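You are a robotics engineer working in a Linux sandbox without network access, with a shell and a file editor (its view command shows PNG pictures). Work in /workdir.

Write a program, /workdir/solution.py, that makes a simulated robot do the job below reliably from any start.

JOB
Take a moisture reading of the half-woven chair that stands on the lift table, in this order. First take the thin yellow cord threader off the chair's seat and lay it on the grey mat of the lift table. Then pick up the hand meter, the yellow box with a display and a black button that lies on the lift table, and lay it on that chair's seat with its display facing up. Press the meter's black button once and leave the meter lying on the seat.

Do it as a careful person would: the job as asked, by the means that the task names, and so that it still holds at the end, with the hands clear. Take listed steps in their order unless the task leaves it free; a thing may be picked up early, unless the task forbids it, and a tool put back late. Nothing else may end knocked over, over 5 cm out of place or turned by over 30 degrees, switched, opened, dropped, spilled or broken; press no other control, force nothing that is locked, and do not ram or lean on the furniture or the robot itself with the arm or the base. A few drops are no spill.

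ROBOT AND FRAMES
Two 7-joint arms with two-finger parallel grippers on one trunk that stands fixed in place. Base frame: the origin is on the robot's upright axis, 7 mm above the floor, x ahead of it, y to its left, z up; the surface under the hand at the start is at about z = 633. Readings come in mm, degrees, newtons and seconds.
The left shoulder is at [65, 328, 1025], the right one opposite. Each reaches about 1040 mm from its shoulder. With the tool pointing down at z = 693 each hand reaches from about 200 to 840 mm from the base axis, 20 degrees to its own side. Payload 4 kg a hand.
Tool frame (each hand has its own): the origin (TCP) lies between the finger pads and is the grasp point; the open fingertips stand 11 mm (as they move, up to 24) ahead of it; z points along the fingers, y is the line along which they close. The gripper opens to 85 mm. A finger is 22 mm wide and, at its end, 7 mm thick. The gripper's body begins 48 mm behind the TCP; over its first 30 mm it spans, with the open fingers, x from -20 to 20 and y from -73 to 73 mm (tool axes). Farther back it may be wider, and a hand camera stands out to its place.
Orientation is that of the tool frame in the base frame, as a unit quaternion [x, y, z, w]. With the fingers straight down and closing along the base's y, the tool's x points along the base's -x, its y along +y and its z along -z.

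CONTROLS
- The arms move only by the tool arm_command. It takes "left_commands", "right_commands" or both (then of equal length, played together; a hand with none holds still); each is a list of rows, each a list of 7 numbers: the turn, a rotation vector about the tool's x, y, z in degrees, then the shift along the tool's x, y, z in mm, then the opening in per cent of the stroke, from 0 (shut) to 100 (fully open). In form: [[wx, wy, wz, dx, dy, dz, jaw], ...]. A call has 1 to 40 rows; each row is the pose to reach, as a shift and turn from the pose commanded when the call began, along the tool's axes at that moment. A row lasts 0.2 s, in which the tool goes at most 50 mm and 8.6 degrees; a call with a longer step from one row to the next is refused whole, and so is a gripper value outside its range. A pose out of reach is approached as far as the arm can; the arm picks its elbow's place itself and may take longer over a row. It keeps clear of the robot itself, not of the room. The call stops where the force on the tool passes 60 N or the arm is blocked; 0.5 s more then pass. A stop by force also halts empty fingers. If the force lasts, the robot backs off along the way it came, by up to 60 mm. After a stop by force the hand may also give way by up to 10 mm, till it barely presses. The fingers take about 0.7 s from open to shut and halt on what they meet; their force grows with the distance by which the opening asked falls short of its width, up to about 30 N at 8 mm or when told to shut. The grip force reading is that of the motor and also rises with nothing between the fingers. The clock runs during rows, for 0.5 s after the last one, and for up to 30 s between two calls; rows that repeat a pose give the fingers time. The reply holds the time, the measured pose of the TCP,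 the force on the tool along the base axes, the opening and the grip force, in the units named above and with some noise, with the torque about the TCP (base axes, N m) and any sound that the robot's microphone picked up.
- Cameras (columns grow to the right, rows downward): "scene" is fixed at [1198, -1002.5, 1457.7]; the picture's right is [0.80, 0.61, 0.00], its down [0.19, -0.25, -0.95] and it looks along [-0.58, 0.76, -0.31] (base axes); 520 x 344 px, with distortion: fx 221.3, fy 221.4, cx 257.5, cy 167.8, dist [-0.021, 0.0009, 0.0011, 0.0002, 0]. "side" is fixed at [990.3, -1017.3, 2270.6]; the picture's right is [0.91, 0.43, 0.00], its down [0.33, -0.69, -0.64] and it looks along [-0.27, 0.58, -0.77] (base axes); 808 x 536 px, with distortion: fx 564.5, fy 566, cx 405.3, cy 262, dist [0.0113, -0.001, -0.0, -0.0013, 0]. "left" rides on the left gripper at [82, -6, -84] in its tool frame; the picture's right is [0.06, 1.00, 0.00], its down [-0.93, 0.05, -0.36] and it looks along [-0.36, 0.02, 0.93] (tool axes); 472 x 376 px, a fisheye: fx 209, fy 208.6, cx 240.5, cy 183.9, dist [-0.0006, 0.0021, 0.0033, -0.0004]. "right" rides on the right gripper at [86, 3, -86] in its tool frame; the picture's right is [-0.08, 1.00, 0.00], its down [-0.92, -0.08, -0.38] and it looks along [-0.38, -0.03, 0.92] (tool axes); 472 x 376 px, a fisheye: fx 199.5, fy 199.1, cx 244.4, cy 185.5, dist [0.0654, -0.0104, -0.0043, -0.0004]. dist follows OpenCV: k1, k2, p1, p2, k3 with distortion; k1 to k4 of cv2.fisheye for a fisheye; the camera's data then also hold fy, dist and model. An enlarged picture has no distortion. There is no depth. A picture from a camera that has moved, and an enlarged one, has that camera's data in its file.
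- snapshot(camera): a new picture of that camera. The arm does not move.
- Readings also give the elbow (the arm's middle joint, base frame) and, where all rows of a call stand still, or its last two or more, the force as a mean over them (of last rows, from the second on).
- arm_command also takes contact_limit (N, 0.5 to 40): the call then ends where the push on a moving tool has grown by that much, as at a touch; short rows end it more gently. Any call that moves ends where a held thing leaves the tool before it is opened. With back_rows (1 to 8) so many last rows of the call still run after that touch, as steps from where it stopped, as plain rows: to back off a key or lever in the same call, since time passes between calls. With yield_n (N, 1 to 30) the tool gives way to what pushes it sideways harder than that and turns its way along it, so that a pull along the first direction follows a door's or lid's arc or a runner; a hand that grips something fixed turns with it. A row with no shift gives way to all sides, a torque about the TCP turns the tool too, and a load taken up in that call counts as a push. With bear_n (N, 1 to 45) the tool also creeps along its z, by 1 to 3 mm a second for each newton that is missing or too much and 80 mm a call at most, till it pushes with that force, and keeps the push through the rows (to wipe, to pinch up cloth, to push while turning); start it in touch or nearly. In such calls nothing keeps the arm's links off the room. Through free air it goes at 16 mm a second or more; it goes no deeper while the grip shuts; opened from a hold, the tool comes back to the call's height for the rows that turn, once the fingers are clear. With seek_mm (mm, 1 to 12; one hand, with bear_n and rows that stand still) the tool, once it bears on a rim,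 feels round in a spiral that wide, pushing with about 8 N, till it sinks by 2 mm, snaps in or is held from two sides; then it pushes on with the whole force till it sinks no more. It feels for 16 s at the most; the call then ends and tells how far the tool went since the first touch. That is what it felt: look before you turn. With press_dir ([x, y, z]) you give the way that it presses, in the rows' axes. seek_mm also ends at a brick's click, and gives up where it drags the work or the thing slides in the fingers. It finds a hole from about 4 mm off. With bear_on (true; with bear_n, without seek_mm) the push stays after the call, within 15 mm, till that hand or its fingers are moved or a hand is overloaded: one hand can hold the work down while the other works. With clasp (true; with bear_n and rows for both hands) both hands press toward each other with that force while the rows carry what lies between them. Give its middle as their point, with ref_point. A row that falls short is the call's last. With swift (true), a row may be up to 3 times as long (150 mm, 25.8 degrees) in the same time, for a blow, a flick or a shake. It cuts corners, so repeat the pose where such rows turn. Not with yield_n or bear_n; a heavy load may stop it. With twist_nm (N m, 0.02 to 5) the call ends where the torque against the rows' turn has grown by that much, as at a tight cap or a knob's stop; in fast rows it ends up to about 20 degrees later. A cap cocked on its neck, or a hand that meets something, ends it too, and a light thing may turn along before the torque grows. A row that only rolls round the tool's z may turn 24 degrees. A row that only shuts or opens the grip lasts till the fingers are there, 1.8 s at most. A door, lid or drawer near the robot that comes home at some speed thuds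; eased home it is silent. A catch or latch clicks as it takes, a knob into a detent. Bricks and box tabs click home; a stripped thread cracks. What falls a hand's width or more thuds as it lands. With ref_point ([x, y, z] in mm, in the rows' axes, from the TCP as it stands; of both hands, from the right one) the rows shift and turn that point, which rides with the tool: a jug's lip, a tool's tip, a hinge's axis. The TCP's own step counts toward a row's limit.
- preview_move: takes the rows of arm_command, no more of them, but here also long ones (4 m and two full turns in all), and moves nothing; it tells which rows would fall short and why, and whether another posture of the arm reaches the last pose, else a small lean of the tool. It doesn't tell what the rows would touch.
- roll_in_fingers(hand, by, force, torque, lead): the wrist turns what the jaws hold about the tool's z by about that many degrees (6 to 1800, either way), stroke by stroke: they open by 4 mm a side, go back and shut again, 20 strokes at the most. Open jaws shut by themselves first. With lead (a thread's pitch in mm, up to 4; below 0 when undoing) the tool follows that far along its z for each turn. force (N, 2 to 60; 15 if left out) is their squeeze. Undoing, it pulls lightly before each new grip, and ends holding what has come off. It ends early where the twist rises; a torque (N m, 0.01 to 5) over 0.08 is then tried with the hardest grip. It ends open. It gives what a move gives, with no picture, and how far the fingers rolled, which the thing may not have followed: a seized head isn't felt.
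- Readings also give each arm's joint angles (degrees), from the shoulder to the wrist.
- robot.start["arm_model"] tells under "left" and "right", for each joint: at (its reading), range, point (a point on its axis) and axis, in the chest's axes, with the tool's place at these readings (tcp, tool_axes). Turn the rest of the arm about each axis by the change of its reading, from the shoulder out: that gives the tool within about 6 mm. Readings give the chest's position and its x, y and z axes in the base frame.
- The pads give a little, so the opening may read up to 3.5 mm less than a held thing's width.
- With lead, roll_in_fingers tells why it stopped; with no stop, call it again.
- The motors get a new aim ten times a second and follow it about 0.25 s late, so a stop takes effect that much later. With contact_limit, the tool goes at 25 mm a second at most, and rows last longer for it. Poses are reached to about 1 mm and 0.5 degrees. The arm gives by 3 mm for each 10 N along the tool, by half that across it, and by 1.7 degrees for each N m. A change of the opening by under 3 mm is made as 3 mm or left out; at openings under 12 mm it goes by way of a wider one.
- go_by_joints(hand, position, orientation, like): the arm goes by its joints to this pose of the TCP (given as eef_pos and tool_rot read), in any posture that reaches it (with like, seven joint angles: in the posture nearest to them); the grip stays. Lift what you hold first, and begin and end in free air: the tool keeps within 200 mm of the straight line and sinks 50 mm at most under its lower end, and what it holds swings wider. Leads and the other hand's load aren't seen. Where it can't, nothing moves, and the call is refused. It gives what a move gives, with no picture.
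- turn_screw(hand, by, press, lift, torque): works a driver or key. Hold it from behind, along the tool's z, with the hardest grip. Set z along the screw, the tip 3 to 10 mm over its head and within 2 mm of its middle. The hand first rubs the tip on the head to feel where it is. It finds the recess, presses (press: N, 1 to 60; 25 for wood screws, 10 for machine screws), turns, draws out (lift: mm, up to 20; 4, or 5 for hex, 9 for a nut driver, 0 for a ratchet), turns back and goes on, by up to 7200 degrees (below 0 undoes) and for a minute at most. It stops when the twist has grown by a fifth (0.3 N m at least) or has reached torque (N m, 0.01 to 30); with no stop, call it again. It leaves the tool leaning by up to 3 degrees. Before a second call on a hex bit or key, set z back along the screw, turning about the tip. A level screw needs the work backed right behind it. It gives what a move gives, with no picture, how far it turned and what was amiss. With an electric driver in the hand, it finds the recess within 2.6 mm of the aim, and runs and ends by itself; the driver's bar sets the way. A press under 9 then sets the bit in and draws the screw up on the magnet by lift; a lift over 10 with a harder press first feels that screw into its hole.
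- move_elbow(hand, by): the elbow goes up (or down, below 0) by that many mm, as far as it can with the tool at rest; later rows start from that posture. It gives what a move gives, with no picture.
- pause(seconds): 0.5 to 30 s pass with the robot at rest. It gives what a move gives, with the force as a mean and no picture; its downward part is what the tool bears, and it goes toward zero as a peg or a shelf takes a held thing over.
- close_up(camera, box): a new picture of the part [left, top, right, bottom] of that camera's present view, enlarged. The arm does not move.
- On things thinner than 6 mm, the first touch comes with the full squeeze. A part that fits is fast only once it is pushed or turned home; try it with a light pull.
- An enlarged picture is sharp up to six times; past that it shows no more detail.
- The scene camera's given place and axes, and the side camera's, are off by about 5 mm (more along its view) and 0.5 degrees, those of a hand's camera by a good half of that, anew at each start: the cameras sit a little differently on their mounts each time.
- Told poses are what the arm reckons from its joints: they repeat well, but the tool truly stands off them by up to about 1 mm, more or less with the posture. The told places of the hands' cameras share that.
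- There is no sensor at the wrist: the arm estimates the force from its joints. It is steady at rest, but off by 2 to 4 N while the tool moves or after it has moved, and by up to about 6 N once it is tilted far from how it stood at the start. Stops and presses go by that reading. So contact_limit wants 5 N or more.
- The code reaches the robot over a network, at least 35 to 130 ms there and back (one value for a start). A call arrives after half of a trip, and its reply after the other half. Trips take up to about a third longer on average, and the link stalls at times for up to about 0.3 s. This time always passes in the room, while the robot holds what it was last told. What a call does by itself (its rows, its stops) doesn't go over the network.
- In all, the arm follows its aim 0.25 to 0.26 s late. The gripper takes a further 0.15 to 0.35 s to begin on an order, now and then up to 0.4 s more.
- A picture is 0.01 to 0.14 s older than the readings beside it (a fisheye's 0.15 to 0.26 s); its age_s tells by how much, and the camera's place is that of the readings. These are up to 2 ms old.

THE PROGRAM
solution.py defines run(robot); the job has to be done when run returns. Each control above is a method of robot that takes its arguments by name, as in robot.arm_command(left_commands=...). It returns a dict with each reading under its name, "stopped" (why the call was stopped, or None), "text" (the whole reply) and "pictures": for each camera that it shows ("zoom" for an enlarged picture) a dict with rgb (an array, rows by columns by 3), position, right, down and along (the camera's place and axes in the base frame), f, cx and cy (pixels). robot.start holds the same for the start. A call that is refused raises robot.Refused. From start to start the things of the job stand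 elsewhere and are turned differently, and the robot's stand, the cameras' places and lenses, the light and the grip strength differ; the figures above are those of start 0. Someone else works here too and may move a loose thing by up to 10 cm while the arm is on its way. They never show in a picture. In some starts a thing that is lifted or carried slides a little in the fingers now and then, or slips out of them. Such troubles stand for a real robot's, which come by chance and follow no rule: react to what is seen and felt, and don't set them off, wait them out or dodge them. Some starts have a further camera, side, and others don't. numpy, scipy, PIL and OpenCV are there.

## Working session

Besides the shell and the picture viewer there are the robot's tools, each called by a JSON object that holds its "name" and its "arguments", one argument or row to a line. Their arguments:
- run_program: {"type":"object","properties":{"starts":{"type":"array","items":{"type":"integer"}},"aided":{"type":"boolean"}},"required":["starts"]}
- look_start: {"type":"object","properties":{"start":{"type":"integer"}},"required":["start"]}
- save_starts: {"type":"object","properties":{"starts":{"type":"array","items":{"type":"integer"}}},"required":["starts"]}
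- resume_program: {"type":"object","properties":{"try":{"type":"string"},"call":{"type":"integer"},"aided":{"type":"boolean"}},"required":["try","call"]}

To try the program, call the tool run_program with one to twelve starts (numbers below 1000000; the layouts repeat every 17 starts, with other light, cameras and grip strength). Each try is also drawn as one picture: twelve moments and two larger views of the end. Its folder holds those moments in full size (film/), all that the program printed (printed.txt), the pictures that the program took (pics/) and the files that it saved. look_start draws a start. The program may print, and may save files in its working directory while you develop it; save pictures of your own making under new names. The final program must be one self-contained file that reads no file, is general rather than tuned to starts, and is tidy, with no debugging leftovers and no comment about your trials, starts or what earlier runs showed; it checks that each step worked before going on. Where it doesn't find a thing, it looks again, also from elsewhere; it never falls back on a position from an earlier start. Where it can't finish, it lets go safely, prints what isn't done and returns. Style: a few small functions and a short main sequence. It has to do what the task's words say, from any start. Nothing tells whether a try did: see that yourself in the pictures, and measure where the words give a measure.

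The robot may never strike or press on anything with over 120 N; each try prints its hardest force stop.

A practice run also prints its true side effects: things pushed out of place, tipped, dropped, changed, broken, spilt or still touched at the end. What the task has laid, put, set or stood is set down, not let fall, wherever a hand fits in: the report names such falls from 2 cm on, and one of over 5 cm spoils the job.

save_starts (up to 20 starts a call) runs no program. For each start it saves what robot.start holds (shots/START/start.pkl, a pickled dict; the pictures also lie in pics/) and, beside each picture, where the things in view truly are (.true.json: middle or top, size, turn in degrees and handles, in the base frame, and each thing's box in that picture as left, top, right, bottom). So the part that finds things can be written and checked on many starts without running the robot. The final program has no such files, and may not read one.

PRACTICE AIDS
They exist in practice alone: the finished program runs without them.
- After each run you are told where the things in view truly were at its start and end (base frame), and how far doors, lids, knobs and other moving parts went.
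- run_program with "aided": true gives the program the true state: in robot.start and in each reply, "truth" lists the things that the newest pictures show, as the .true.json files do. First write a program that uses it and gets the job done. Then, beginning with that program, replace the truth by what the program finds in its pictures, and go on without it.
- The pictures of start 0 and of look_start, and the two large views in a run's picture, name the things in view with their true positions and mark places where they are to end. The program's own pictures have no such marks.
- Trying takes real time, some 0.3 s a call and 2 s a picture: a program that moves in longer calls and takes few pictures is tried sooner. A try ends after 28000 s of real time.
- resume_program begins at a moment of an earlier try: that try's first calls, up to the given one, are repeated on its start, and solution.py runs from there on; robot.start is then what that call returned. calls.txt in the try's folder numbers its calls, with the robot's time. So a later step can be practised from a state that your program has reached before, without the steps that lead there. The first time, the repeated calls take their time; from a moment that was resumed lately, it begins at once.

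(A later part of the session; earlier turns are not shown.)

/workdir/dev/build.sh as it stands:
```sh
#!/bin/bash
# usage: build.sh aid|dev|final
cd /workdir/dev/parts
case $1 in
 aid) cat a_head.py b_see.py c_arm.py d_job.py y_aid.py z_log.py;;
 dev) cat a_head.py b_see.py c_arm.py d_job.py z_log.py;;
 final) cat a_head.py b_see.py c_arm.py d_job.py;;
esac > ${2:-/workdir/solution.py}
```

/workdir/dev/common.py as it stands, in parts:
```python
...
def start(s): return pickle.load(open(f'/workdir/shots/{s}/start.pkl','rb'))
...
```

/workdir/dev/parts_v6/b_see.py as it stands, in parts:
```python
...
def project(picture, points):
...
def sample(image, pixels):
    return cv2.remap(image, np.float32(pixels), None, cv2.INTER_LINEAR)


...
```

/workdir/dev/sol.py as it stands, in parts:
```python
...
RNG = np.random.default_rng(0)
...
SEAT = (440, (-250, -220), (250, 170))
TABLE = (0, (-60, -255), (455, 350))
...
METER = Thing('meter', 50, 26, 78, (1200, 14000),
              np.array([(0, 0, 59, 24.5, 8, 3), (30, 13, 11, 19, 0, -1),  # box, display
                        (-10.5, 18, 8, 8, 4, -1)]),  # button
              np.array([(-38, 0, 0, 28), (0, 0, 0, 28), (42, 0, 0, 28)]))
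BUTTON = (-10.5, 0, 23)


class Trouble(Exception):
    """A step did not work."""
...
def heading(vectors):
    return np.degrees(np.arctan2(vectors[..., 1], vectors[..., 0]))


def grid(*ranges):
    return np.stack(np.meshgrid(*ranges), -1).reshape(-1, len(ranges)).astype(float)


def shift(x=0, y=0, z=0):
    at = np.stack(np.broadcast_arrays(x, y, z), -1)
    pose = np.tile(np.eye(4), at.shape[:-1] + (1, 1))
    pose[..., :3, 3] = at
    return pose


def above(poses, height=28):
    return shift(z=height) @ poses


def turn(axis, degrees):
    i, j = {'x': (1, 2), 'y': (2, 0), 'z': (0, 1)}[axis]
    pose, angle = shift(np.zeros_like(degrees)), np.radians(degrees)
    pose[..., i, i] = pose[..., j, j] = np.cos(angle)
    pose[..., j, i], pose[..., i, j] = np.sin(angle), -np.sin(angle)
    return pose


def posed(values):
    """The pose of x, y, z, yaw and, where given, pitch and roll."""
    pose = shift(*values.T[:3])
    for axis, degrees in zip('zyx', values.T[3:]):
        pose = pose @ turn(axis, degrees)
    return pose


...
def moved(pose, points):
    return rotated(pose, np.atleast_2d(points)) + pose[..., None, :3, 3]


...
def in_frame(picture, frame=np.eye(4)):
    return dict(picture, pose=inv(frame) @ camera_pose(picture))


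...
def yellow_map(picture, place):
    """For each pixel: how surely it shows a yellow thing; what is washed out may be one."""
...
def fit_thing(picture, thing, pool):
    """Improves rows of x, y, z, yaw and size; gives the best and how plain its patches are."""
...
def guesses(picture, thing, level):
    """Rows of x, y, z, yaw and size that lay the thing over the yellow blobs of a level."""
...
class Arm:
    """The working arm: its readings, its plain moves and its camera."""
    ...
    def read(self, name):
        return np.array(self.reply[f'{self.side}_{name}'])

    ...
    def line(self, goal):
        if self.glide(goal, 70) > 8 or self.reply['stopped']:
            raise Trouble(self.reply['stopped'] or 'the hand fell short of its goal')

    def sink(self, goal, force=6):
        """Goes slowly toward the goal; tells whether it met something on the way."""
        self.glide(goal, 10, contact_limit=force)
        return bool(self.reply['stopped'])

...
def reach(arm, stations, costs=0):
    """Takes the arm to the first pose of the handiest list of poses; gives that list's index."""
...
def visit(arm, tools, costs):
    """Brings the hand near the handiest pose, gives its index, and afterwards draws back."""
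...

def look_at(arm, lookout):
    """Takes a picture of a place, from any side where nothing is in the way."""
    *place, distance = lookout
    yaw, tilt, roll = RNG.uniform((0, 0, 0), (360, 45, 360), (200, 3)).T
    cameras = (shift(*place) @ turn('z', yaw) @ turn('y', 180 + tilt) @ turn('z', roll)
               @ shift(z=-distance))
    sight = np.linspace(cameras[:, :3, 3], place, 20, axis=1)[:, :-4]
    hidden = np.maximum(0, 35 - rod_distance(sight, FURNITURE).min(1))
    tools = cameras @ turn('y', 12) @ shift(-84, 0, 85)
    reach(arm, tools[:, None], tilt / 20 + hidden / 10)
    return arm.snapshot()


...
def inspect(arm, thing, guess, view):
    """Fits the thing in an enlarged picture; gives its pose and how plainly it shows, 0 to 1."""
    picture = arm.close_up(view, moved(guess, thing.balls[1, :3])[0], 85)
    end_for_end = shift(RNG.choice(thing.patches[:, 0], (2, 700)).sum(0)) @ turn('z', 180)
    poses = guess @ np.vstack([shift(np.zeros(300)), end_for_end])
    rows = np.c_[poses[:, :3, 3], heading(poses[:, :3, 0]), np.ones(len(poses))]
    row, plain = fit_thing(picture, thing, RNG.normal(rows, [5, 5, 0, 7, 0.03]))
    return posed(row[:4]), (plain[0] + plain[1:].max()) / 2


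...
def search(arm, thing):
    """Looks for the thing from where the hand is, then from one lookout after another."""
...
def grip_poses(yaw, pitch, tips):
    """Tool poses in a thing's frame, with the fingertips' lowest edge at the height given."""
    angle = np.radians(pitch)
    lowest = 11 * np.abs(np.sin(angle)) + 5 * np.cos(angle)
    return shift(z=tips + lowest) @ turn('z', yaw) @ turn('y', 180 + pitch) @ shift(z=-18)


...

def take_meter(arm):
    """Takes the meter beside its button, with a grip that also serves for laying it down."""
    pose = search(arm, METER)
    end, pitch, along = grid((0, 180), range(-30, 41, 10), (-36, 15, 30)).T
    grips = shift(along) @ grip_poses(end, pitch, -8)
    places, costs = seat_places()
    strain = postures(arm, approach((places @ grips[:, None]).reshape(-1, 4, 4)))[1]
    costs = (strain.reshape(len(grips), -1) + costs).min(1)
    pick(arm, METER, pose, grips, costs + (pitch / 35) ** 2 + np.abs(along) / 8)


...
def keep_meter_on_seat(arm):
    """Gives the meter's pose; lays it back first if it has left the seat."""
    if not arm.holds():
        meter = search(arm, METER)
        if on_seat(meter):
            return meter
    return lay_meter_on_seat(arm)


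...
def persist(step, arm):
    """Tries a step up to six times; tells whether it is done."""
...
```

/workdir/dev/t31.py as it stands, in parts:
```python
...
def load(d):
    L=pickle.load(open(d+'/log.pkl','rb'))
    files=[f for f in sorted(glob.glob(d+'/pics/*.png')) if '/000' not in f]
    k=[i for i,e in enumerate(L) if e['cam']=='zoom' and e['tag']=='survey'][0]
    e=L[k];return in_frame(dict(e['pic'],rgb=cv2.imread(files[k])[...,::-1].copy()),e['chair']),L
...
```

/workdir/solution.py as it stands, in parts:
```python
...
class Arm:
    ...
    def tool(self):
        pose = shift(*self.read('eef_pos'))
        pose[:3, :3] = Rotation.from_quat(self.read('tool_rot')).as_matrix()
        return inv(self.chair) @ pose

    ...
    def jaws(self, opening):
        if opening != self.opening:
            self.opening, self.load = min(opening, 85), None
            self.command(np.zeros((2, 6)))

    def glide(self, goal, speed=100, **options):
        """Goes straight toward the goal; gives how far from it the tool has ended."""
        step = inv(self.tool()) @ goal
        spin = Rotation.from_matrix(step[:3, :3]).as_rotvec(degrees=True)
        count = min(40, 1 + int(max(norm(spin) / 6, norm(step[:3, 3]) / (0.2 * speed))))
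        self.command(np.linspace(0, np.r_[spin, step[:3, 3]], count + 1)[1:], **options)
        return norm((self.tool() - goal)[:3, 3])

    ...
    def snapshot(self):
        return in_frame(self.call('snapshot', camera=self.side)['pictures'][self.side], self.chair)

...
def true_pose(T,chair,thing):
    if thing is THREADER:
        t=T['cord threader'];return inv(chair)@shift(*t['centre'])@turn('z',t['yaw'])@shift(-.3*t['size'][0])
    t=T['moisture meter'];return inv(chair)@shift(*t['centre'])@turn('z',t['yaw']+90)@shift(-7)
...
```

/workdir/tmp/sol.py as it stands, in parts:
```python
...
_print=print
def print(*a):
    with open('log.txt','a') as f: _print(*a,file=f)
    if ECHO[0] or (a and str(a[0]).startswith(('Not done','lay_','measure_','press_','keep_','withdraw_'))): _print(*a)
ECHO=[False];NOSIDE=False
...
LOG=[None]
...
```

```bash
cd /workdir; grep -B8 -A8 "left the tool" runs/030_start208/log.txt | cut -c1-200; for s in 20409 21429; do echo == $s; awk '/gap=(49|50)\./{f=1} f' runs/030_start$s/log.txt | head -24 | cut -c1-170; done
```

```text
   fit meter zoom [326.4 105.2  13.   90. ] 1.02 [80 53 77] err [ 0.9  1.2  0.1 -0.3]
63 t=90.3 cpu=0.2 arm_c p=[326.6 125.9  58. ] z=[ -0. -34. -94.] gap=78.5 F=[-3.1  1.5  0.7] q=[132 -84 110  69  59  84 123]  
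   fit meter zoom [327.3 103.8  13.   89.8] 1.01 [73 64 69] err [ 1.8 -0.2  0.1 -0.5]
66 t=94.0 cpu=0.3 arm_c p=[327.3 125.5  30.8] z=[ -0. -34. -94.] gap=78.8 F=[1.5 0.5 0.8] q=[132 -86 111  68  61  82 123]  
67 t=96.1 cpu=0.0 arm_c p=[327.4 125.6  30.9] z=[  0. -34. -94.] gap=50.0 F=[0.7 1.  0.4] q=[132 -86 111  68  61  82 123]  
68 t=97.2 cpu=0.0 arm_c p=[328.3 125.9  59.1] z=[  0. -34. -94.] gap=50.0 F=[-1.   1.5 -1.2] q=[132 -84 110  69  60  84 122]  
69 t=98.5 cpu=0.0 arm_c p=[326.9 140.3 112. ] z=[  0. -34. -94.] gap=50.0 F=[-2.5 -0.4 -1.4] q=[132 -80 108  65  56  89 124]  
   fit meter zoom [328.9 118.3  94.1  90. ] 1.00 [69 40 73] err [1.7 0.2 0.2 0.7]
72 t=101.7 cpu=0.8 go_by p=[359.1 134.  251. ] z=[  8. -28. -96.] gap=15.7 F=[-1.1  1.1  4.8] q=[131 -64 108  66  48  99  94] 11.0 heard: thud | stopped (right hand): the held thing left the tool; the
lay_meter_on_seat: stopped (right hand): the held thing left the tool; the commanded pose is now the measured one
73 t=102.8 cpu=0.0 pause p=[358.9 134.1 248.3] z=[  8. -29. -95.] gap=0.0 F=[-0.8 -0.4  2.4] q=[131 -65 109  66  48  98  94]  
74 t=104.5 cpu=0.0 arm_c p=[358.9 134.1 248.2] z=[  8. -29. -95.] gap=78.5 F=[-0.8 -0.4  2.5] q=[131 -65 109  66  48  98  94]  
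   true meter [372.5 164.9  17.9] in hand [-80.   53.  212.1]
   fit meter view [376.5 164.8  13.   88.7] 1.01 [69 58 64] err [ 4.  -0.1 -4.9 -0.6]
   fit meter zoom [375.6 166.   13.   88. ] 1.00 [70 74 78] err [ 3.1  1.1 -4.9 -1.3]
77 t=107.8 cpu=0.9 go_by p=[318.6  49.  441. ] z=[ -6. -17. -98.] gap=78.8 F=[-1.5  0.7  0.4] q=[128 -40 105  69  29  99 105] 4.0 
80 t=110.8 cpu=0.8 go_by p=[334.3 120.7 347.9] z=[ -4. -23. -97.] gap=78.5 F=[-1.7  1.4  3.3] q=[130 -54 108  64  38  98 115] 4.0 
81 t=112.2 cpu=0.0 go_by p=[349.2 166.4 236. ] z=[ -5. -31. -95.] gap=78.8 F=[-1.1  1.3  1.2] q=[131 -66 113  59  43  95 128] 3.0 
== 20409
67 t=96.1 cpu=0.0 arm_c p=[360.4 116.   30.6] z=[ -7. -34. -94.] gap=49.9 F=[-0.8  1.4  2. ] q=[123 -83 118  69  55  78 125]  
68 t=97.3 cpu=0.0 arm_c p=[360.5 115.6  58.9] z=[ -7. -34. -94.] gap=49.9 F=[-0.1  0.3 -1.7] q=[123 -81 116  70  53  80 125]  
69 t=98.4 cpu=0.0 arm_c p=[365.1 129.2 112.2] z=[ -7. -34. -94.] gap=49.9 F=[-1.4  0.4 -2.3] q=[123 -77 115  66  50  86 127]  
   fit meter zoom [ 367.1  138.1   94.6 -101.5] 1.01 [69 69 73] err [ 2.3  5.1  0.5 -0.8]
72 t=102.0 cpu=0.7 go_by p=[363.9  69.4 369.6] z=[  2. -39. -92.] gap=49.9 F=[-0.7  0.8 -1.7] q=[126 -57 106  58  38 113  89] 2.0 
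73 t=104.5 cpu=0.0 go_by p=[271.7  21.9 554. ] z=[-10.  -9. -99.] gap=49.9 F=[-1.4  0.3 -1.1] q=[132 -36 102  50  32 114  53] 1.0 
74 t=106.9 cpu=0.0 go_by p=[116.  -10.7 551.2] z=[-34.  -0. -94.] gap=49.9 F=[-0.4 -1.2 -1.5] q=[140 -38  95  56  34  95  22] 1.0 
75 t=108.4 cpu=0.0 arm_c p=[101.4 -10.8 496.7] z=[-34.   0. -94.] gap=49.9 F=[-1.2 -0.9 -0.2] q=[138 -41  95  66  36  85  19]  
76 t=112.3 cpu=0.0 arm_c p=[100.8 -10.3 472.5] z=[-34.   0. -94.] gap=49.9 F=[-0.7 -0.8 -0.1] q=[138 -42  96  70  36  82  18]  stopped in row 16 (right hand): the force o
77 t=114.1 cpu=0.0 arm_c p=[100.8 -10.4 472.3] z=[-34.   0. -94.] gap=70.1 F=[-1.8 -0.3  0.5] q=[137 -42  95  71  36  82  18]  
78 t=115.2 cpu=0.0 arm_c p=[100.5 -11.4 497.7] z=[-34.   0. -94.] gap=70.1 F=[-0.1 -1.5  0.3] q=[138 -41  95  66  36  86  19]  
79 t=116.4 cpu=0.0 arm_c p=[117.7 -10.4 551.4] z=[-35.  -0. -94.] gap=70.1 F=[-0.8 -0.1  0.5] q=[140 -39  94  57  35  94  22]  
   fit meter zoom [110.1 -10.2 451.6 179.6] 1.01 [78 76 73] err [ 4.9  1.   0.5 -0.7]
82 t=117.8 cpu=0.2 pause p=[117.6 -10.1 551. ] z=[-35.  -0. -94.] gap=70.1 F=[-0.8 -0.3  0.5] q=[140 -39  94  57  35  94  22]  
83 t=119.2 cpu=0.0 arm_c p=[117.6 -10.1 551. ] z=[-35.  -0. -94.] gap=78.1 F=[-0.8 -0.3  0.5] q=[140 -39  94  57  35  94  22]  
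   fit meter view [ 109.1  -11.4  453.  -180.1] 1.00 [76 69 71] err [ 3.9 -0.1  1.9 -0.5]
   fit meter zoom [109.5 -10.8 453.  179.6] 1.01 [79 73 76] err [ 4.2  0.5  1.9 -0.7]
86 t=121.7 cpu=0.6 go_by p=[133.  -14.5 584.6] z=[-33.   9. -94.] gap=78.1 F=[ 0.2 -0.4  0.3] q=[138 -34  92  56  36  96   7] 1.0 
   fit meter zoom [109.4 -11.7 453.  179.8] 0.99 [75 77 75] err [ 4.1 -0.4  1.9 -0.5]
89 t=123.6 cpu=0.2 arm_c p=[117.7 -11.4 529.9] z=[-33.   9. -94.] gap=78.1 F=[-1.8 -0.2  1.5] q=[136 -37  93  66  37  88   4]  
   fit meter zoom [109.2 -12.4 453.  180. ] 1.00 [76 72 77] err [ 3.9 -1.1  1.9 -0.3]
92 t=126.2 cpu=0.2 arm_c p=[117.6 -11.5 530.3] z=[-33.   9. -94.] gap=0.0 F=[-1.8 -0.1  1.4] q=[136 -37  93  66  37  88   4]  
93 t=126.9 cpu=0.0 arm_c p=[117.5 -11.6 522.2] z=[-33.   9. -94.] gap=0.0 F=[-0.6 -0.3  2.2] q=[136 -37  93  68  38  86   3]  
94 t=129.1 cpu=0.0 arm_c p=[118.1 -11.5 506. ] z=[-33.   9. -94.] gap=0.0 F=[-1.3 -1.6  0.2] q=[134 -38  92  71  38  84   3]  
== 21429
73 t=109.3 cpu=0.0 arm_c p=[361.6 120.8  31.1] z=[ -7. -34. -94.] gap=50.1 F=[-2.6  1.8  1.7] q=[133 -72 147  69  26  66 142]  
74 t=110.5 cpu=0.0 arm_c p=[361.3 119.5  58.2] z=[ -7. -34. -94.] gap=50.1 F=[-2.9  1.9 -0.7] q=[132 -69 147  70  24  68 143]  
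75 t=111.7 cpu=0.0 arm_c p=[360.  124.7 112.4] z=[ -6. -33. -94.] gap=50.1 F=[-3.4  3.2 -0.4] q=[133 -64 146  68  23  73 143]  
   fit meter zoom [ 366.2  131.3   94.3 -100.5] 0.99 [71 67 73] err [ 5.3  3.5 -0.3  0.3]
78 t=115.3 cpu=0.8 go_by p=[360.8  79.4 349. ] z=[ -1. -30. -95.] gap=50.1 F=[-3.   2.6 -2.3] q=[133 -42 143  66  15  95 103] 2.0 
79 t=118.2 cpu=0.0 go_by p=[284.3   3.3 555.7] z=[-13. -11. -99.] gap=50.1 F=[-1.  -0.7 -2.2] q=[136 -23 138  55   6 108  60] 3.0 
80 t=120.0 cpu=0.0 go_by p=[116.9  -6.1 551.3] z=[-34.   0. -94.] gap=50.1 F=[-1.8  1.  -1.1] q=[148 -26 131  57   8  89  38] 1.0 
81 t=121.4 cpu=0.0 arm_c p=[102.4  -6.6 497.9] z=[-34.   0. -94.] gap=50.1 F=[-3.2 -0.6 -0.8] q=[146 -27 129  67   9  79  37]  
   true meter [104.6  -6.7 475.6] in hand [-9.7  0.  20.2]
82 t=124.5 cpu=0.0 arm_c p=[102.8  -6.4 480.6] z=[-34.   0. -94.] gap=50.1 F=[-1.6 -0.9 -1.1] q=[145 -28 128  70  10  76  37]  stopped in row 13 (right hand): the force o
83 t=127.2 cpu=0.0 arm_c p=[102.6  -6.2 474.1] z=[-34.   1. -94.] gap=50.1 F=[-2.1  2.1 -0.3] q=[144 -28 127  71  10  75  37]  stopped in row 11 (right hand): the force o
84 t=128.6 cpu=0.0 arm_c p=[102.6  -6.2 474. ] z=[-34.   1. -94.] gap=70.3 F=[-1.5  1.4 -1. ] q=[144 -28 127  71  10  75  37]  
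85 t=129.9 cpu=0.0 arm_c p=[102.7  -5.5 497.2] z=[-34.   1. -94.] gap=70.3 F=[-2.4  0.4 -1.8] q=[145 -28 126  67  10  79  36]  
86 t=131.0 cpu=0.0 arm_c p=[117.8  -6.8 552.2] z=[-34.   0. -94.] gap=70.3 F=[-3.   0.9  0. ] q=[146 -27 127  57   9  89  37]  
   fit meter zoom [109.4 -11.4 451.6 179.5] 1.00 [81 73 65] err [ 4.  -5.3 -0.   0.2]
89 t=132.4 cpu=0.2 pause p=[117.9  -6.6 552.2] z=[-34.   0. -94.] gap=70.3 F=[-2.6  1.  -0.1] q=[146 -27 127  57   9  89  37]  
90 t=133.7 cpu=0.0 arm_c p=[117.9  -6.6 552.2] z=[-34.   0. -94.] gap=78.4 F=[-2.5  1.  -0.1] q=[146 -27 127  57   9  89  37]  
   fit meter view [107.9 -12.2 453.  179.3] 0.99 [75 66 70] err [ 2.5 -6.2  1.4  0.1]
   fit meter zoom [108.8 -11.7 453.  179.4] 1.00 [80 73 69] err [ 3.5 -5.7  1.4  0.2]
93 t=135.7 cpu=0.6 go_by p=[132.9 -11.7 585. ] z=[-34.   0. -94.] gap=78.4 F=[-3.2  1.8 -0.3] q=[144 -26 123  52  11  95  36] 6.0 
   fit meter zoom [108.8 -11.5 453.  179.5] 1.00 [78 64 73] err [ 3.5 -5.5  1.4  0.3]
96 t=137.7 cpu=0.3 arm_c p=[116.9 -11.5 529.8] z=[-34.   0. -94.] gap=78.4 F=[-4.2 -0.2 -0.7] q=[142 -27 122  63  12  84  35]  
   fit meter zoom [108.9 -11.6 453.  179.4] 1.00 [79 72 67] err [ 3.5 -5.5  1.4  0.2]
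99 t=140.2 cpu=0.2 arm_c p=[117.1 -11.8 530.2] z=[-34.   0. -94.] gap=0.0 F=[-4.1 -0.4 -0.7] q=[142 -27 122  63  12  84  35]  
```

```bash
cd /workdir/dev; python - <<'EOF'
import re
def sub(f,a,b):
    s=open(f).read();assert s.count(a)==1,(f,a,s.count(a));open(f,'w').write(s.replace(a,b))
import glob
def subany(a,b):
    fs=[f for f in glob.glob('parts/[a-d]*.py') if a in open(f).read()];assert len(fs)==1,(a,fs);sub(fs[0],a,b)
subany("""BUTTON = (-10.5, 0, 23)
""","""METER_ON_SIDE = METER._replace(width=26, height=50, patches=np.array([(0, 0, 59, 12.5, 21, 1)]))
BUTTON = (-10.5, 0, 23)
""")
subany('''def look_at(arm, lookout):
    """Takes a picture of a place, from any side where nothing is in the way."""
''','''def look_at(arm, lookout, slant=(0, 0, 0)):
    """Takes a picture of a place with nothing in the way; aslant along an axis, if given one."""
''')
subany("""    reach(arm, tools[:, None], tilt / 20 + hidden / 10)
""","""    reach(arm, tools[:, None], tilt / 20 + hidden / 10 - 20 * np.abs(cameras[:, :3, 2] @ slant))
""")
subany("""    end_for_end = shift(RNG.choice(thing.patches[:, 0], (2, 700)).sum(0)) @ turn('z', 180)
    poses = guess @ np.vstack([shift(np.zeros(300)), end_for_end])
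    rows = np.c_[poses[:, :3, 3], heading(poses[:, :3, 0]), np.ones(len(poses))]
    row, plain = fit_thing(picture, thing, RNG.normal(rows, [5, 5, 0, 7, 0.03]))
    return posed(row[:4]), (plain[0] + plain[1:].max()) / 2
""","""    pool = RNG.normal([0, 0, 0, 0, 1], [5, 5, 0, 7, 0.03], (1000, 5))
    pool[:700, 3] += 180  # it may lie end for end
    pool[:700, 0] += RNG.choice(thing.patches[:, 0], (2, 700)).sum(0)
    row, (body, *marks) = fit_thing(in_frame(picture, arm.chair @ guess), thing, pool)
    return guess @ posed(row[:4]), (body + max(marks, default=0.4)) / 2
""")
subany('''def take_meter(arm):
    """Takes the meter beside its button, with a grip that also serves for laying it down."""
    pose = search(arm, METER)
''','''def tip_onto_back(arm, pose):
    """Sees which way the display of the meter on its side faces, and nudges it from there."""
    view = look_at(arm, (*pose[:3, 3], 260), slant=pose[:3, 1])
    if moved(inv(pose), view['pose'][:3, 3])[0, 1] < 0:
        pose = pose @ turn('z', 180)
    if inspect(arm, METER, pose @ turn('x', -90), view)[1] < 0.53:
        pose = pose @ turn('z', 180)
    yaw, pitch = grid((-90, 90), range(-20, 21, 10)).T
    tools = grip_poses(yaw, pitch, 2)
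    beside = pose @ shift(y=42) @ tools
    with visit(arm, beside, (pitch / 15) ** 2) as index:
        arm.line(above(beside[index]))
        if arm.sink(beside[index]):
            raise Trouble('the fingers met something beside the meter')
        arm.sink(pose @ shift(y=-5) @ tools[index])


def find_meter(arm):
    """Gives the meter's pose; rights it first if it has fallen on its side."""
    with suppress(Trouble):
        return search(arm, METER)
    tip_onto_back(arm, search(arm, METER_ON_SIDE))
    return search(arm, METER)


def take_meter(arm):
    """Takes the meter beside its button, with a grip that also serves for laying it down."""
    pose = find_meter(arm)
''')
subany("grip_poses(end, pitch, -8)","grip_poses(end, pitch, -11)")
subany("""        meter = search(arm, METER)
        if on_seat""","""        meter = find_meter(arm)
        if on_seat""")
EOF
./build.sh final /workdir/dev/sol.py; awk 'length>100' sol.py; cat t32.py; cat ends.py
```

```text
import sys,glob,re,json
from t31 import *
import common as cm
class R: pass
out=[]
for d in sorted(sum([glob.glob('/workdir/runs/'+p) for p in sys.argv[1:]],[])):
    try: pic,L=load(d)
    except Exception as e: continue
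    n=int(d.split('start')[1]);r=R();r.start=cm.start(n%17)
    k=[i for i,e in enumerate(L) if e['cam']=='zoom' and e['tag']=='survey'][0]
    held=[e for e in L[:k] if 'fit' in e][-1]
    side=L[0]['cam'];arm=Arm(r,side,L[k]['chair'])
    line=[l for l in open(d+'/log.txt') if l.startswith(f"{L[k]['n']-2} t=")][0]
    q=np.array(re.search(r'q=\[(.*?)\]',line).group(1).split(),float)
    arm.reply=dict(r.start);arm.reply[side+'_joint angles']=q
    arm.grip=inv(posed(held['fit'][:4]))@held['tool']
    sol.survey_mat=lambda a:clutter_map(pic)
    places,costs=mat_places(arm,THREADER)
    flat = turn('x', -np.degrees(np.arctan(arm.grip[2, 1] / arm.grip[1, 1])))
    _,st=postures(arm,approach(places@flat@arm.grip));i=(st+costs).argmin()
    print(n,places[i][:2,3],heading(places[i][:3,0]).round(),'cost %.1f strain %.1f  least cost %.1f'%(costs[i],st[i],costs.min()),np.isfinite(st).sum())
    rgb=sample(np.float32(pic['rgb']),project(pic,cells(MAT,1)))[...,::-1]
    a=np.clip(rgb*1.3,0,255);a[...,2]=np.maximum(a[...,2],clutter_map(pic)(cells(MAT,1))*200);a=np.uint8(a).copy()
    qq=moved(places[i],np.array([(-20,-11,0),(20,-11,0),(20,0,0),(85,0,0),(20,0,0),(20,11,0),(-20,11,0)]))[:,:2]-MAT[1]
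    cv2.polylines(a,[np.int32(qq)],True,(0,255,0),1)
    a=a[20:300][::-1].copy();cv2.putText(a,str(n),(2,12),0,.45,(0,255,0),1);out.append(a)
mont.mont(out,'/workdir/tmp/m.png',6)
import sys,glob,json,numpy as np,cv2,mont,pickle,re
A=[];B=[]
for d in sorted(glob.glob('/workdir/runs/'+sys.argv[1])):
    L=pickle.load(open(d+'/log.pkl','rb'))
    files=[f for f in sorted(glob.glob(d+'/pics/*.png')) if '/000' not in f]
    t=[f for e,f in zip(L,files) if e['cam']=='zoom' and 'thr' in e['tag']][-1]
    for lst,f in ((A,t),(B,files[-1])):
        im=cv2.resize(cv2.imread(f),(200,200),interpolation=cv2.INTER_AREA);cv2.putText(im,d.split('start')[1],(2,12),0,.45,(0,255,0),1);lst.append(im)
mont.mont(A+B,'/workdir/tmp/m.png',6)
```

```bash
cd /workdir/dev; cat > t40.py <<'EOF'
import sys,glob,pickle
from sol import *
np.set_printoptions(suppress=True,precision=2,linewidth=200)
def pics(d):
    L=pickle.load(open(d+'/log.pkl','rb'))
    files=[f for f in sorted(glob.glob(d+'/pics/*.png')) if '/000' not in f]
    for e,f in zip(L,files):
        yield e,f,in_frame(dict(e['pic'],rgb=cv2.imread(f)[...,::-1].copy()),e['chair'])
def side(p):
    out=[]
    for level in (SEAT,TABLE):
        pool=guesses(p,METER_ON_SIDE,level)
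        if len(pool):
            row,pl=fit_thing(p,METER_ON_SIDE,pool);out.append((row.round(2),pl.round(2)))
    return out
if __name__=='__main__':
    k=0
    for e,f,p in pics('/workdir/runs/028_start21429'):
        if e['n']>74 and k<45:
            k+=1;print(e['n'],e['cam'],p['pose'][:3,3].round(),*side(p))
EOF
python t40.py | sed 's/array//g' | cut -c1-200
```

```text
77 right [297.  66. 443.] (([338.21, 117.21,  25.  , -73.64,   0.95]), ([0.75]))
78 zoom [297.  66. 443.] (([337.2 , 122.39,  25.  , -72.17,   0.92]), ([0.81]))
82 right [ 70. -52. 723.] (([325.74, 102.9 ,  25.  , 109.49,   0.9 ]), ([0.4]))
83 zoom [ 70. -52. 723.] (([335.76, 104.46,  25.  , 106.26,   0.9 ]), ([0.48]))
84 zoom [ 70. -52. 723.]
85 zoom [ 70. -52. 723.] (([335.19, 104.79,  25.  , 107.24,   0.9 ]), ([0.44]))
86 zoom [ 70. -52. 723.] (([334.35, 108.24,  25.  , 108.25,   0.9 ]), ([0.45]))
87 zoom [ 70. -52. 723.]
88 zoom [ 70. -52. 723.] (([334.69, 103.62,  25.  , 108.22,   0.9 ]), ([0.41]))
89 zoom [ 70. -52. 723.] (([321.91, 102.95,  25.  ,  98.22,   0.9 ]), ([0.53]))
91 right [ 19. -21. 710.]
92 zoom [ 19. -21. 710.]
93 zoom [ 19. -21. 710.]
94 zoom [ 19. -21. 710.]
95 zoom [ 19. -21. 710.]
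99 right [302.   0. 536.] (([318.65, 116.12,  25.  , 106.99,   0.93]), ([0.77]))
100 zoom [302.   0. 536.] (([196.98, -18.45,  25.  ,  62.88,   1.04]), ([0.7]))
101 zoom [302.   0. 536.] (([321.13, 121.54,  25.  , 107.32,   0.91]), ([0.74]))
102 zoom [302.   0. 536.] (([197.18, -18.07,  25.  ,  62.83,   1.04]), ([0.69]))
103 zoom [302.   0. 536.] (([322.36, 116.39,  25.  , 107.1 ,   0.96]), ([0.86]))
104 zoom [302.   0. 536.] (([322.57, 116.4 ,  25.  , 106.91,   0.95]), ([0.85]))
105 zoom [302.   0. 536.] (([197.34, -17.75,  25.  ,  63.22,   1.05]), ([0.71]))
106 zoom [302.   0. 536.] (([196.4 , -18.62,  25.  ,  62.66,   1.03]), ([0.69]))
107 zoom [302.   0. 536.]
109 right [332. 153. 316.] (([324.33, 110.25,  25.  , 107.32,   0.99]), ([0.84]))
110 zoom [332. 153. 316.] (([325.59, 111.12,  25.  , 107.1 ,   0.97]), ([0.9]))
111 zoom [332. 153. 316.]
112 zoom [332. 153. 316.] (([394.06, 257.2 ,  25.  ,  93.  ,   0.9 ]), ([0.52]))
113 zoom [332. 153. 316.]
114 zoom [332. 153. 316.] (([325.81, 108.92,  25.  , -72.66,   0.97]), ([0.88]))
115 zoom [332. 153. 316.] (([325.96, 109.59,  25.  , -72.51,   0.98]), ([0.9]))
116 zoom [332. 153. 316.] (([325.62, 110.92,  25.  , 107.44,   0.98]), ([0.88]))
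117 zoom [332. 153. 316.] (([326.16, 108.96,  25.  , -72.76,   0.97]), ([0.9]))
120 right [ 321. -144.  315.] (([335.45, 127.22,  25.  , 105.8 ,   0.9 ]), ([0.68]))
121 zoom [ 321. -143.  315.] (([334.7 , 126.82,  25.  , 106.85,   0.96]), ([0.74]))
122 zoom [ 321. -143.  315.] (([216.91, -21.28,  25.  ,  63.59,   0.94]), ([0.59]))
123 zoom [ 321. -143.  315.] (([216.02, -21.49,  25.  ,  63.78,   0.92]), ([0.59]))
124 zoom [ 321. -143.  315.] (([349.33,  81.11,  25.  , 106.02,   0.9 ]), ([0.51]))
125 zoom [ 321. -143.  315.] (([334.93, 128.76,  25.  , -72.6 ,   0.92]), ([0.76]))
126 zoom [ 321. -143.  315.]
127 zoom [ 321. -143.  315.]
131 right [277. -41. 290.] (([212.72, -18.91,  25.  ,  63.6 ,   0.95]), ([0.73]))
132 zoom [277. -41. 290.] (([336.35, 111.05,  25.  , -72.68,   0.92]), ([0.8]))
133 zoom [277. -41. 290.]
134 zoom [277. -41. 290.] (([336.19, 111.31,  25.  , -72.36,   0.93]), ([0.81]))
```

```bash
cd /workdir/dev; cat > t41.py <<'EOF'
from t40 import *
from multiprocessing import Pool
def lime_at(p,row,z):
    rgb=cv2.GaussianBlur(np.float32(p['rgb']),(0,0),.7);l=np.log(rgb+15)@np.float32([-1.4,2.4,-1]);l-=np.median(l)
    pts=moved(posed(row[:4]),grid((-50,-45,-35,-30,8,50),(-6,0,6),[z]))
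    return np.median(sample(l,project(p,pts)[None]))
def one(d):
    res=[]
    try: P=[(e,f,p) for e,f,p in pics(d)]
    except Exception: return res
    met=[e['fit'] for e,f,p in P if e.get('tag')=='meter' and 'fit' in e and e['fit'][2]<20 and e['plain'][1:].max()>.5]
    if not met: return res
    for e,f,p in [x for x in P if x[0]['cam']=='zoom' and x[0]['tag']=='survey'][1:2]:
        m=met[0];res.append(('meter',d[-12:],lime_at(p,m,13)))
        pool=guesses(p,METER_ON_SIDE,TABLE);pool=pool[norm(pool[:,:2]-m[:2],axis=1)>75]
        if len(pool):
            row,pl=fit_thing(p,METER_ON_SIDE,pool)
            if pl[0]>.55 and norm(row[:2]-m[:2])>60: res.append(('other',d[-12:],lime_at(p,row,0),pl[0],row.round()))
    return res
with Pool(6) as po: R=sum(po.map(one,sorted(glob.glob('/workdir/runs/0[12]*'))),[])
print(np.sort([r[2] for r in R if r[0]=='meter']).round(2))
for r in R:
    if r[0]=='other':print(*r)
EOF
python t41.py
```

```text
[-0.    0.46  0.49  0.52  0.52  0.52  0.52  0.53  0.53  0.53  0.54  0.54  0.55  0.56  0.58  0.58  0.58  0.58  0.6   0.63  0.63  0.64  0.65  0.65  0.66  0.67  0.67  0.67  0.67  0.69  0.69  0.7   0.7
  0.7   0.7   0.73  0.74  0.75  0.77  0.77  0.77  0.77  0.78  0.78  0.79  0.8   0.81  0.81  0.81  0.82  0.84  0.84  0.84  0.84  0.84  0.86  0.88  0.89  0.89  0.9   0.96  1.01  1.03  1.05  1.05  1.06
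  1.06  1.06  1.07  1.07  1.1   1.11  1.12  1.14  1.19  1.22  1.25  1.25  1.26  1.27  1.28  1.41]
other /010_start10 0.2652019 0.7690762877464294 [ 210.  -22.   25. -117.    1.]
other /011_start16 0.21209347 0.6626644134521484 [ 211.  -17.   25. -118.    1.]
other 014_start209 0.19518307 0.6984187960624695 [217. -16.  25.  63.   1.]
other 016_start304 0.22197932 0.7113723158836365 [ 209.  -16.   25. -297.    1.]
other 027_start304 0.21952993 0.7815916538238525 [210. -14.  25.  63.   1.]
other 8_start21429 0.20848267 0.653447687625885 [ 212.  -17.   25. -117.    1.]
other 8_start22449 0.20832542 0.5641353726387024 [127. 296.  25. 180.   1.]
other 8_start29592 0.21410577 0.6097677946090698 [ 111. -180.   25.  -81.    1.]
```

```bash
cd /workdir/dev; cat > ed.py <<'EOF'
import glob
def subany(a,b):
    fs=[f for f in glob.glob('parts/[a-d]*.py') if a in open(f).read()];assert len(fs)==1,(a,fs)
    s=open(fs[0]).read();assert s.count(a)==1,a;open(fs[0],'w').write(s.replace(a,b))
EOF
python - <<'EOF'
from ed import subany
subany("""# (x, z, half length, half width, half height, weight), negative for a spot in the yellow.
Thing = namedtuple('Thing', 'name width height opening areas patches balls')
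THREADER = Thing('cord threader', 22, 14, 62, (200, 2800),""","""# (x, z, half length, half width, half height, weight), negative for a spot in the yellow.
Thing = namedtuple('Thing', 'name width height opening tint areas patches balls')
THREADER = Thing('cord threader', 22, 14, 62, 0.4, (200, 2800),""")
subany("METER = Thing('meter', 50, 26, 78, (1200, 14000),","METER = Thing('meter', 50, 26, 78, 0.4, (1200, 14000),")
subany("METER_ON_SIDE = METER._replace(width=26, height=50, patches=np.array([(0, 0, 59, 12.5, 21, 1)]))",
       "METER_ON_SIDE = METER._replace(height=50, tint=0.8, patches=np.array([(0, 0, 59, 12.5, 21, 1)]))")
subany("def yellow_map(picture, place):","def yellow_map(picture, thing, place):")
subany("np.maximum(0.4, cv2.dilate","np.maximum(thing.tint, cv2.dilate")
subany("yellow_map(picture, pool[:, :3].mean(0))","yellow_map(picture, thing, pool[:, :3].mean(0))")
subany("yellow_map(picture, places.mean((0, 1)))","yellow_map(picture, thing, places.mean((0, 1)))")
EOF
./build.sh final /workdir/dev/sol.py; awk 'length>100' sol.py; python t41.py 2>&1 | tail -4 | cut -c1-200
cat > resume_tail.py <<'EOF'

def _resumed(robot):
    L=LOG[0]
    L.start=dict(HOME,**{k:v for k,v in robot.start.items() if k in ('truth',)})
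    arm=Arm(robot,SIDE,posed(np.array(CHAIR)));arm.opening=-1;arm.opening=0
    ECHO[0]=False
    for f in PRE: f(arm)
    steps=list(STEPS)
    while steps and persist(steps[0],arm): steps.pop(0)
    _print('left',steps)
_run=_resumed
EOF
python - <<'EOF'
import pickle,glob
print(glob.glob('/workdir/shots/9/*'))
s=pickle.load(open('/workdir/shots/9/start.pkl','rb'));print(s.keys())
EOF
```

```text
[-0.    0.46  0.49  0.52  0.52  0.52  0.52  0.53  0.53  0.53  0.54  0.54  0.55  0.56  0.58  0.58  0.58  0.58  0.6   0.63  0.63  0.64  0.65  0.65  0.66  0.67  0.67  0.67  0.67  0.69  0.69  0.7   0.7
  0.7   0.7   0.73  0.74  0.75  0.77  0.77  0.77  0.77  0.78  0.78  0.79  0.8   0.81  0.81  0.81  0.82  0.84  0.84  0.84  0.84  0.84  0.86  0.88  0.89  0.89  0.9   0.96  1.01  1.03  1.05  1.05  1.06
  1.06  1.06  1.07  1.07  1.1   1.11  1.12  1.14  1.19  1.22  1.25  1.25  1.26  1.27  1.28  1.41]
['/workdir/shots/9/start.pkl', '/workdir/shots/9/pics']
dict_keys(['stopped', 'text', 'clock', 'left_eef_pos', 'left_tool_rot', 'left_force', 'left_torque', 'left_finger_gap', 'left_finger_force', 'left_joint angles', 'left_elbow', 'right_eef_pos', 'right_tool_rot', 'right_force', 'right_torque', 'right_finger_gap', 'right_finger_force', 'right_joint angles', 'right_elbow', 'chest position', 'chest axes', 'pictures', 'arm_model'])
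```

```bash
cd /workdir/dev; cat > resume_tail.py <<'EOF'

def _resumed(robot):
    robot.start=dict(robot.start);robot.start.setdefault('arm_model',MODEL)
    arm=Arm(robot,SIDE,posed(np.array(CHAIR)));arm.opening=0
    steps=list(STEPS)
    while steps and persist(steps[0],arm): steps.pop(0)
    _print('left',steps)
_run=_resumed
EOF
cat > mkresume.sh <<'EOF'
#!/bin/bash
# mkresume.sh TRY SIDE STEPS [extra.py]
./build.sh dev
python - "$1" "$2" "$3" >> ../solution.py <<'PY'
import sys,re,pickle,json,numpy as np
t=sys.argv[1];n=int(t.split('start')[1])%17
m=pickle.load(open(f'/workdir/shots/{n}/start.pkl','rb'))['arm_model']
print('\nMODEL=',json.dumps(m,default=lambda a:np.asarray(a).tolist()))
l=open(f'/workdir/runs/{t}/log.txt').read().strip().split('\n')[-1]
print('CHAIR=',[float(x) for x in re.findall(r'-?\d+\.?\d*',l)[:4]]);print('SIDE=',repr(sys.argv[2]))
PY
[ -n "$4" ] && cat $4 >> ../solution.py
echo "STEPS=[$3]" >> ../solution.py
cat resume_tail.py >> ../solution.py
EOF
chmod +x mkresume.sh; ./mkresume.sh 028_start21429 right "lay_meter_on_seat,press_button,keep_meter_on_seat"; python -c "import ast;ast.parse(open('/workdir/solution.py').read())"
```

```text
(no output)
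```

{"name": "resume_program", "arguments": {
  "try": "028_start21429",
  "call": 75,
  "aided": true
}}

```text
start 21429: the program crashed; ended at 103 s after 0 calls; force stops 0; side effects: meter is still touched; picture: runs/031_start21429/film.png
truly, at the start (base frame, mm): cord threader middle [813.0, -231.0, 1090.0], turned -120.0 degrees; lift table mat top [605.0, -147.0, 642.0], turned -134.0 degrees; moisture meter middle [526.0, -545.0, 655.0], turned 37.0 degrees; half-woven chair middle [677.0, -200.0, 1037.0], turned -131.0 degrees; moisture meter read button middle [536.0, -559.0, 674.0], slid to -0.0 (shut 0.0, open 4.0); dark tie cord middle [382.0, -383.0, 796.0]
truly, at the end (base frame, mm): cord threader middle [455.0, -365.0, 649.0], turned -99.0 degrees; lift table mat top [605.0, -147.0, 642.0], turned -134.0 degrees; moisture meter middle [529.0, -517.0, 966.0], turned 11.0 degrees; half-woven chair middle [677.0, -200.0, 1037.0], turned -131.0 degrees; moisture meter read button middle [533.0, -532.0, 985.0], slid to -0.0 (shut 0.0, open 4.0); dark tie cord middle [382.0, -383.0, 796.0]; awl middle [455.0, -436.0, 656.0], turned 40.0 degrees; air stapler middle [669.0, -612.0, 655.0], turned -134.0 degrees; air stapler trigger middle [702.0, -584.0, 653.0], slid to -0.0 (shut 0.0, open 6.0); packing wedge middle [517.0, -317.0, 651.0], turned 111.0 degrees; pliers middle [396.0, -345.0, 648.0], turned -112.0 degrees; blue pliers handle middle [327.0, -344.0, 648.0], turned to 62.0 degrees (shut 0.0, open 110.0)
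truly, parts that move: moisture meter read button slides from 0 (shut) to 4 (open) mm: -0 at the start, -0 to -0 on the way, -0 at the end; air stapler trigger slides from 0 (shut) to 6 (open) mm: -0 at the start, -0 to -0 on the way, -0 at the end; blue pliers handle turns from 0 (shut) to 110 (open) degrees: 62 at the start, 62 to 62 on the way, 62 at the end; lift table platform slides from -200 (shut) to 120 (open) mm: -0 at the start, -0 to -0 on the way, -0 at the end; lift table pump pedal turns from 0 (shut) to 30 (open) degrees: -0 at the start, -0 to -0 on the way, -0 at the end
rozen runpy>", line 88, in _run_code
          ~~~~~~~~~~~~~~^^^^^^^^^^^^^^^
  File "<frozen runpy>", line 294, in run_path
  File "<frozen runpy>", line 98, in _run_module_code
  File "<frozen runpy>", line 88, in _run_code
  File "solution.py", line 954, in <module>
    MODEL= {"left": {"at": [109.06, -33.25, 66.54, 92.84, 30.77, 100.15, 139.49], "range": [[-175.0, 175.0], [-126.0, 126.0], [-175.0, 175.0], [2.0, 145.0], [-175.0, 175.0], [-117.0, 117.0], [-175.0, 175.0]], "point": [[60.0, 330.0, -128.4], [65.1, 328.2, 0.0], [108.8, 435.2, 175.9], [142.4, 540.4, 355.1], [294.5, 403.4, 395.1], [373.7, 335.6, 413.8], [373.6, 335.5, 246.3]], "axis": [[0.0, 0.0, -1.0], [0.9452, -0.3265, 0.0], [0.179, 0.5182, 0.8363], [0.6267, 0.5952, -0.503], [0.7486, -0.6391, 0.1765], [0.6493, 0.7606, 0.0006], [0.0006, 0.0003, -1.0]], "slides": [false, false, false, false, false, false, false], "tcp": [373.7, 335.5, 104.3], "tool_axes": [[-1.0, -0.0005, -0.0006], [-0.0005, 1.0, 0.0003], [0.0006, 0.0003, -1.0]]}, "right": {"at": [116.78, -41.92, 59.99, 92.72, 37.38, 107.41, 128.13], "range": [[-175.0, 175.0], [-126.0, 126.0], [-175.0, 175.0], [2.0, 145.0], [-175.0, 175.0], [-117.0, 117.0], [-175.0, 175.0]],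 "point": [[60.0, -330.0, -128.4], [64.8, -327.6, 0.0], [133.8, -450.2, 156.5], [192.5, -573.4, 316.8], [310.8, -414.9, 382.7], [373.2, -335.4, 414.3], [373.1, -335.5, 246.8]], "axis": [[0.0, 0.0, 1.0], [-0.8927, -0.4506, 0.0], [-0.301, 0.5965, -0.744], [-0.7368, 0.3498, 0.5785], [-0.5904, -0.7499, -0.2985], [-0.7855, 0.6188, -0.0011], [-0.0004, 0.0012, 1.0]], "slides": [false, false, false, false, false, false, false], "tcp": [373.2, -335.6, 104.8], "tool_axes": [[-1.0, 0.0018, -0.0004], [0.0018, 1.0, -0.0012], [0.0004, -0.0012, -1.0]]}}
                                                                                                                                                                                                                                                                                                                                                                                                                                                                                                                                                                                         ^^^^^
NameError: name 'false' is not defined. Did you mean: 'False'?
```

```bash
cd /workdir/dev; sed -i "s/json.dumps(m,default=lambda a:np.asarray(a).tolist())/repr(json.loads(json.dumps(m,default=lambda a:np.asarray(a).tolist())))/" mkresume.sh
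cat > stage.py <<'EOF'
def stage(arm):
    if STAGED: return
    STAGED.append(1)
    arm.snapshot()
    P=true_pose(LOG[0].T,arm.chair,METER);arm.load=METER;arm.grip=inv(P)@arm.tool()
    yaw,roll=grid(range(0,360,10),(-72,72)).T
    tools=shift(*WHERE)@turn('z',yaw)@turn('x',roll)@arm.grip
    tools=tools[-tools[:,:3,2]@OUT>0.8]
    i=reach(arm,np.stack([above(tools,130),above(tools,70)],1))
    arm.glide(above(tools[i],25),60);arm.sink(above(tools[i],-10))
    arm.jaws(58);arm.glide(arm.tool()@shift(z=-45),25);arm.glide(above(arm.tool(),120));arm.snapshot()
    _print(LOG[0].T['moisture meter'])
STAGED=[];WHERE=(385,110,28);OUT=np.array([1,0,0])
EOF
./mkresume.sh 028_start21429 right "stage,lay_meter_on_seat,press_button,keep_meter_on_seat" stage.py; cd ..; python -c "import runpy;runpy.run_path('solution.py')"
```

```text
(no output)
```

{"name": "resume_program", "arguments": {
  "try": "028_start21429",
  "call": 75,
  "aided": true
}}

```text
start 21429: the program ran to its end; ended at 215 s after 79 calls; force stops 0; side effects: none; picture: runs/032_start21429/film.png
truly, at the start (base frame, mm): cord threader middle [813.0, -231.0, 1090.0], turned -120.0 degrees; lift table mat top [605.0, -147.0, 642.0], turned -134.0 degrees; moisture meter middle [526.0, -545.0, 655.0], turned 37.0 degrees; half-woven chair middle [677.0, -200.0, 1037.0], turned -131.0 degrees; moisture meter read button middle [536.0, -559.0, 674.0], slid to -0.0 (shut 0.0, open 4.0); dark tie cord middle [382.0, -383.0, 796.0]
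truly, at the end (base frame, mm): cord threader middle [455.0, -365.0, 649.0], turned -99.0 degrees; lift table mat top [605.0, -147.0, 642.0], turned -134.0 degrees; moisture meter middle [604.0, -270.0, 1094.0], turned -42.0 degrees; half-woven chair middle [677.0, -200.0, 1037.0], turned -131.0 degrees; moisture meter read button middle [592.0, -283.0, 1113.0], slid to -0.0 (shut 0.0, open 4.0)
truly, parts that move: moisture meter read button slides from 0 (shut) to 4 (open) mm: -0 at the start, -0 to 4 on the way, -0 at the end; air stapler trigger slides from 0 (shut) to 6 (open) mm: -0 at the start, -0 to -0 on the way, -0 at the end; blue pliers handle turns from 0 (shut) to 110 (open) degrees: 62 at the start, 62 to 62 on the way, 62 at the end; lift table platform slides from -200 (shut) to 120 (open) mm: -0 at the start, -0 to -0 on the way, -0 at the end; lift table pump pedal turns from 0 (shut) to 30 (open) degrees: -0 at the start, -0 to -0 on the way, -0 at the end
{'name': 'moisture meter', 'centre': [514.0, -528.0, 655.0], 'size': [50.0, 134.0, 26.0], 'yaw': 58.0, 'tilt': 0, 'foot_top_z': [642.0, 668.0]}
lay_meter_on_seat: the meter is no longer where it was
left []
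```

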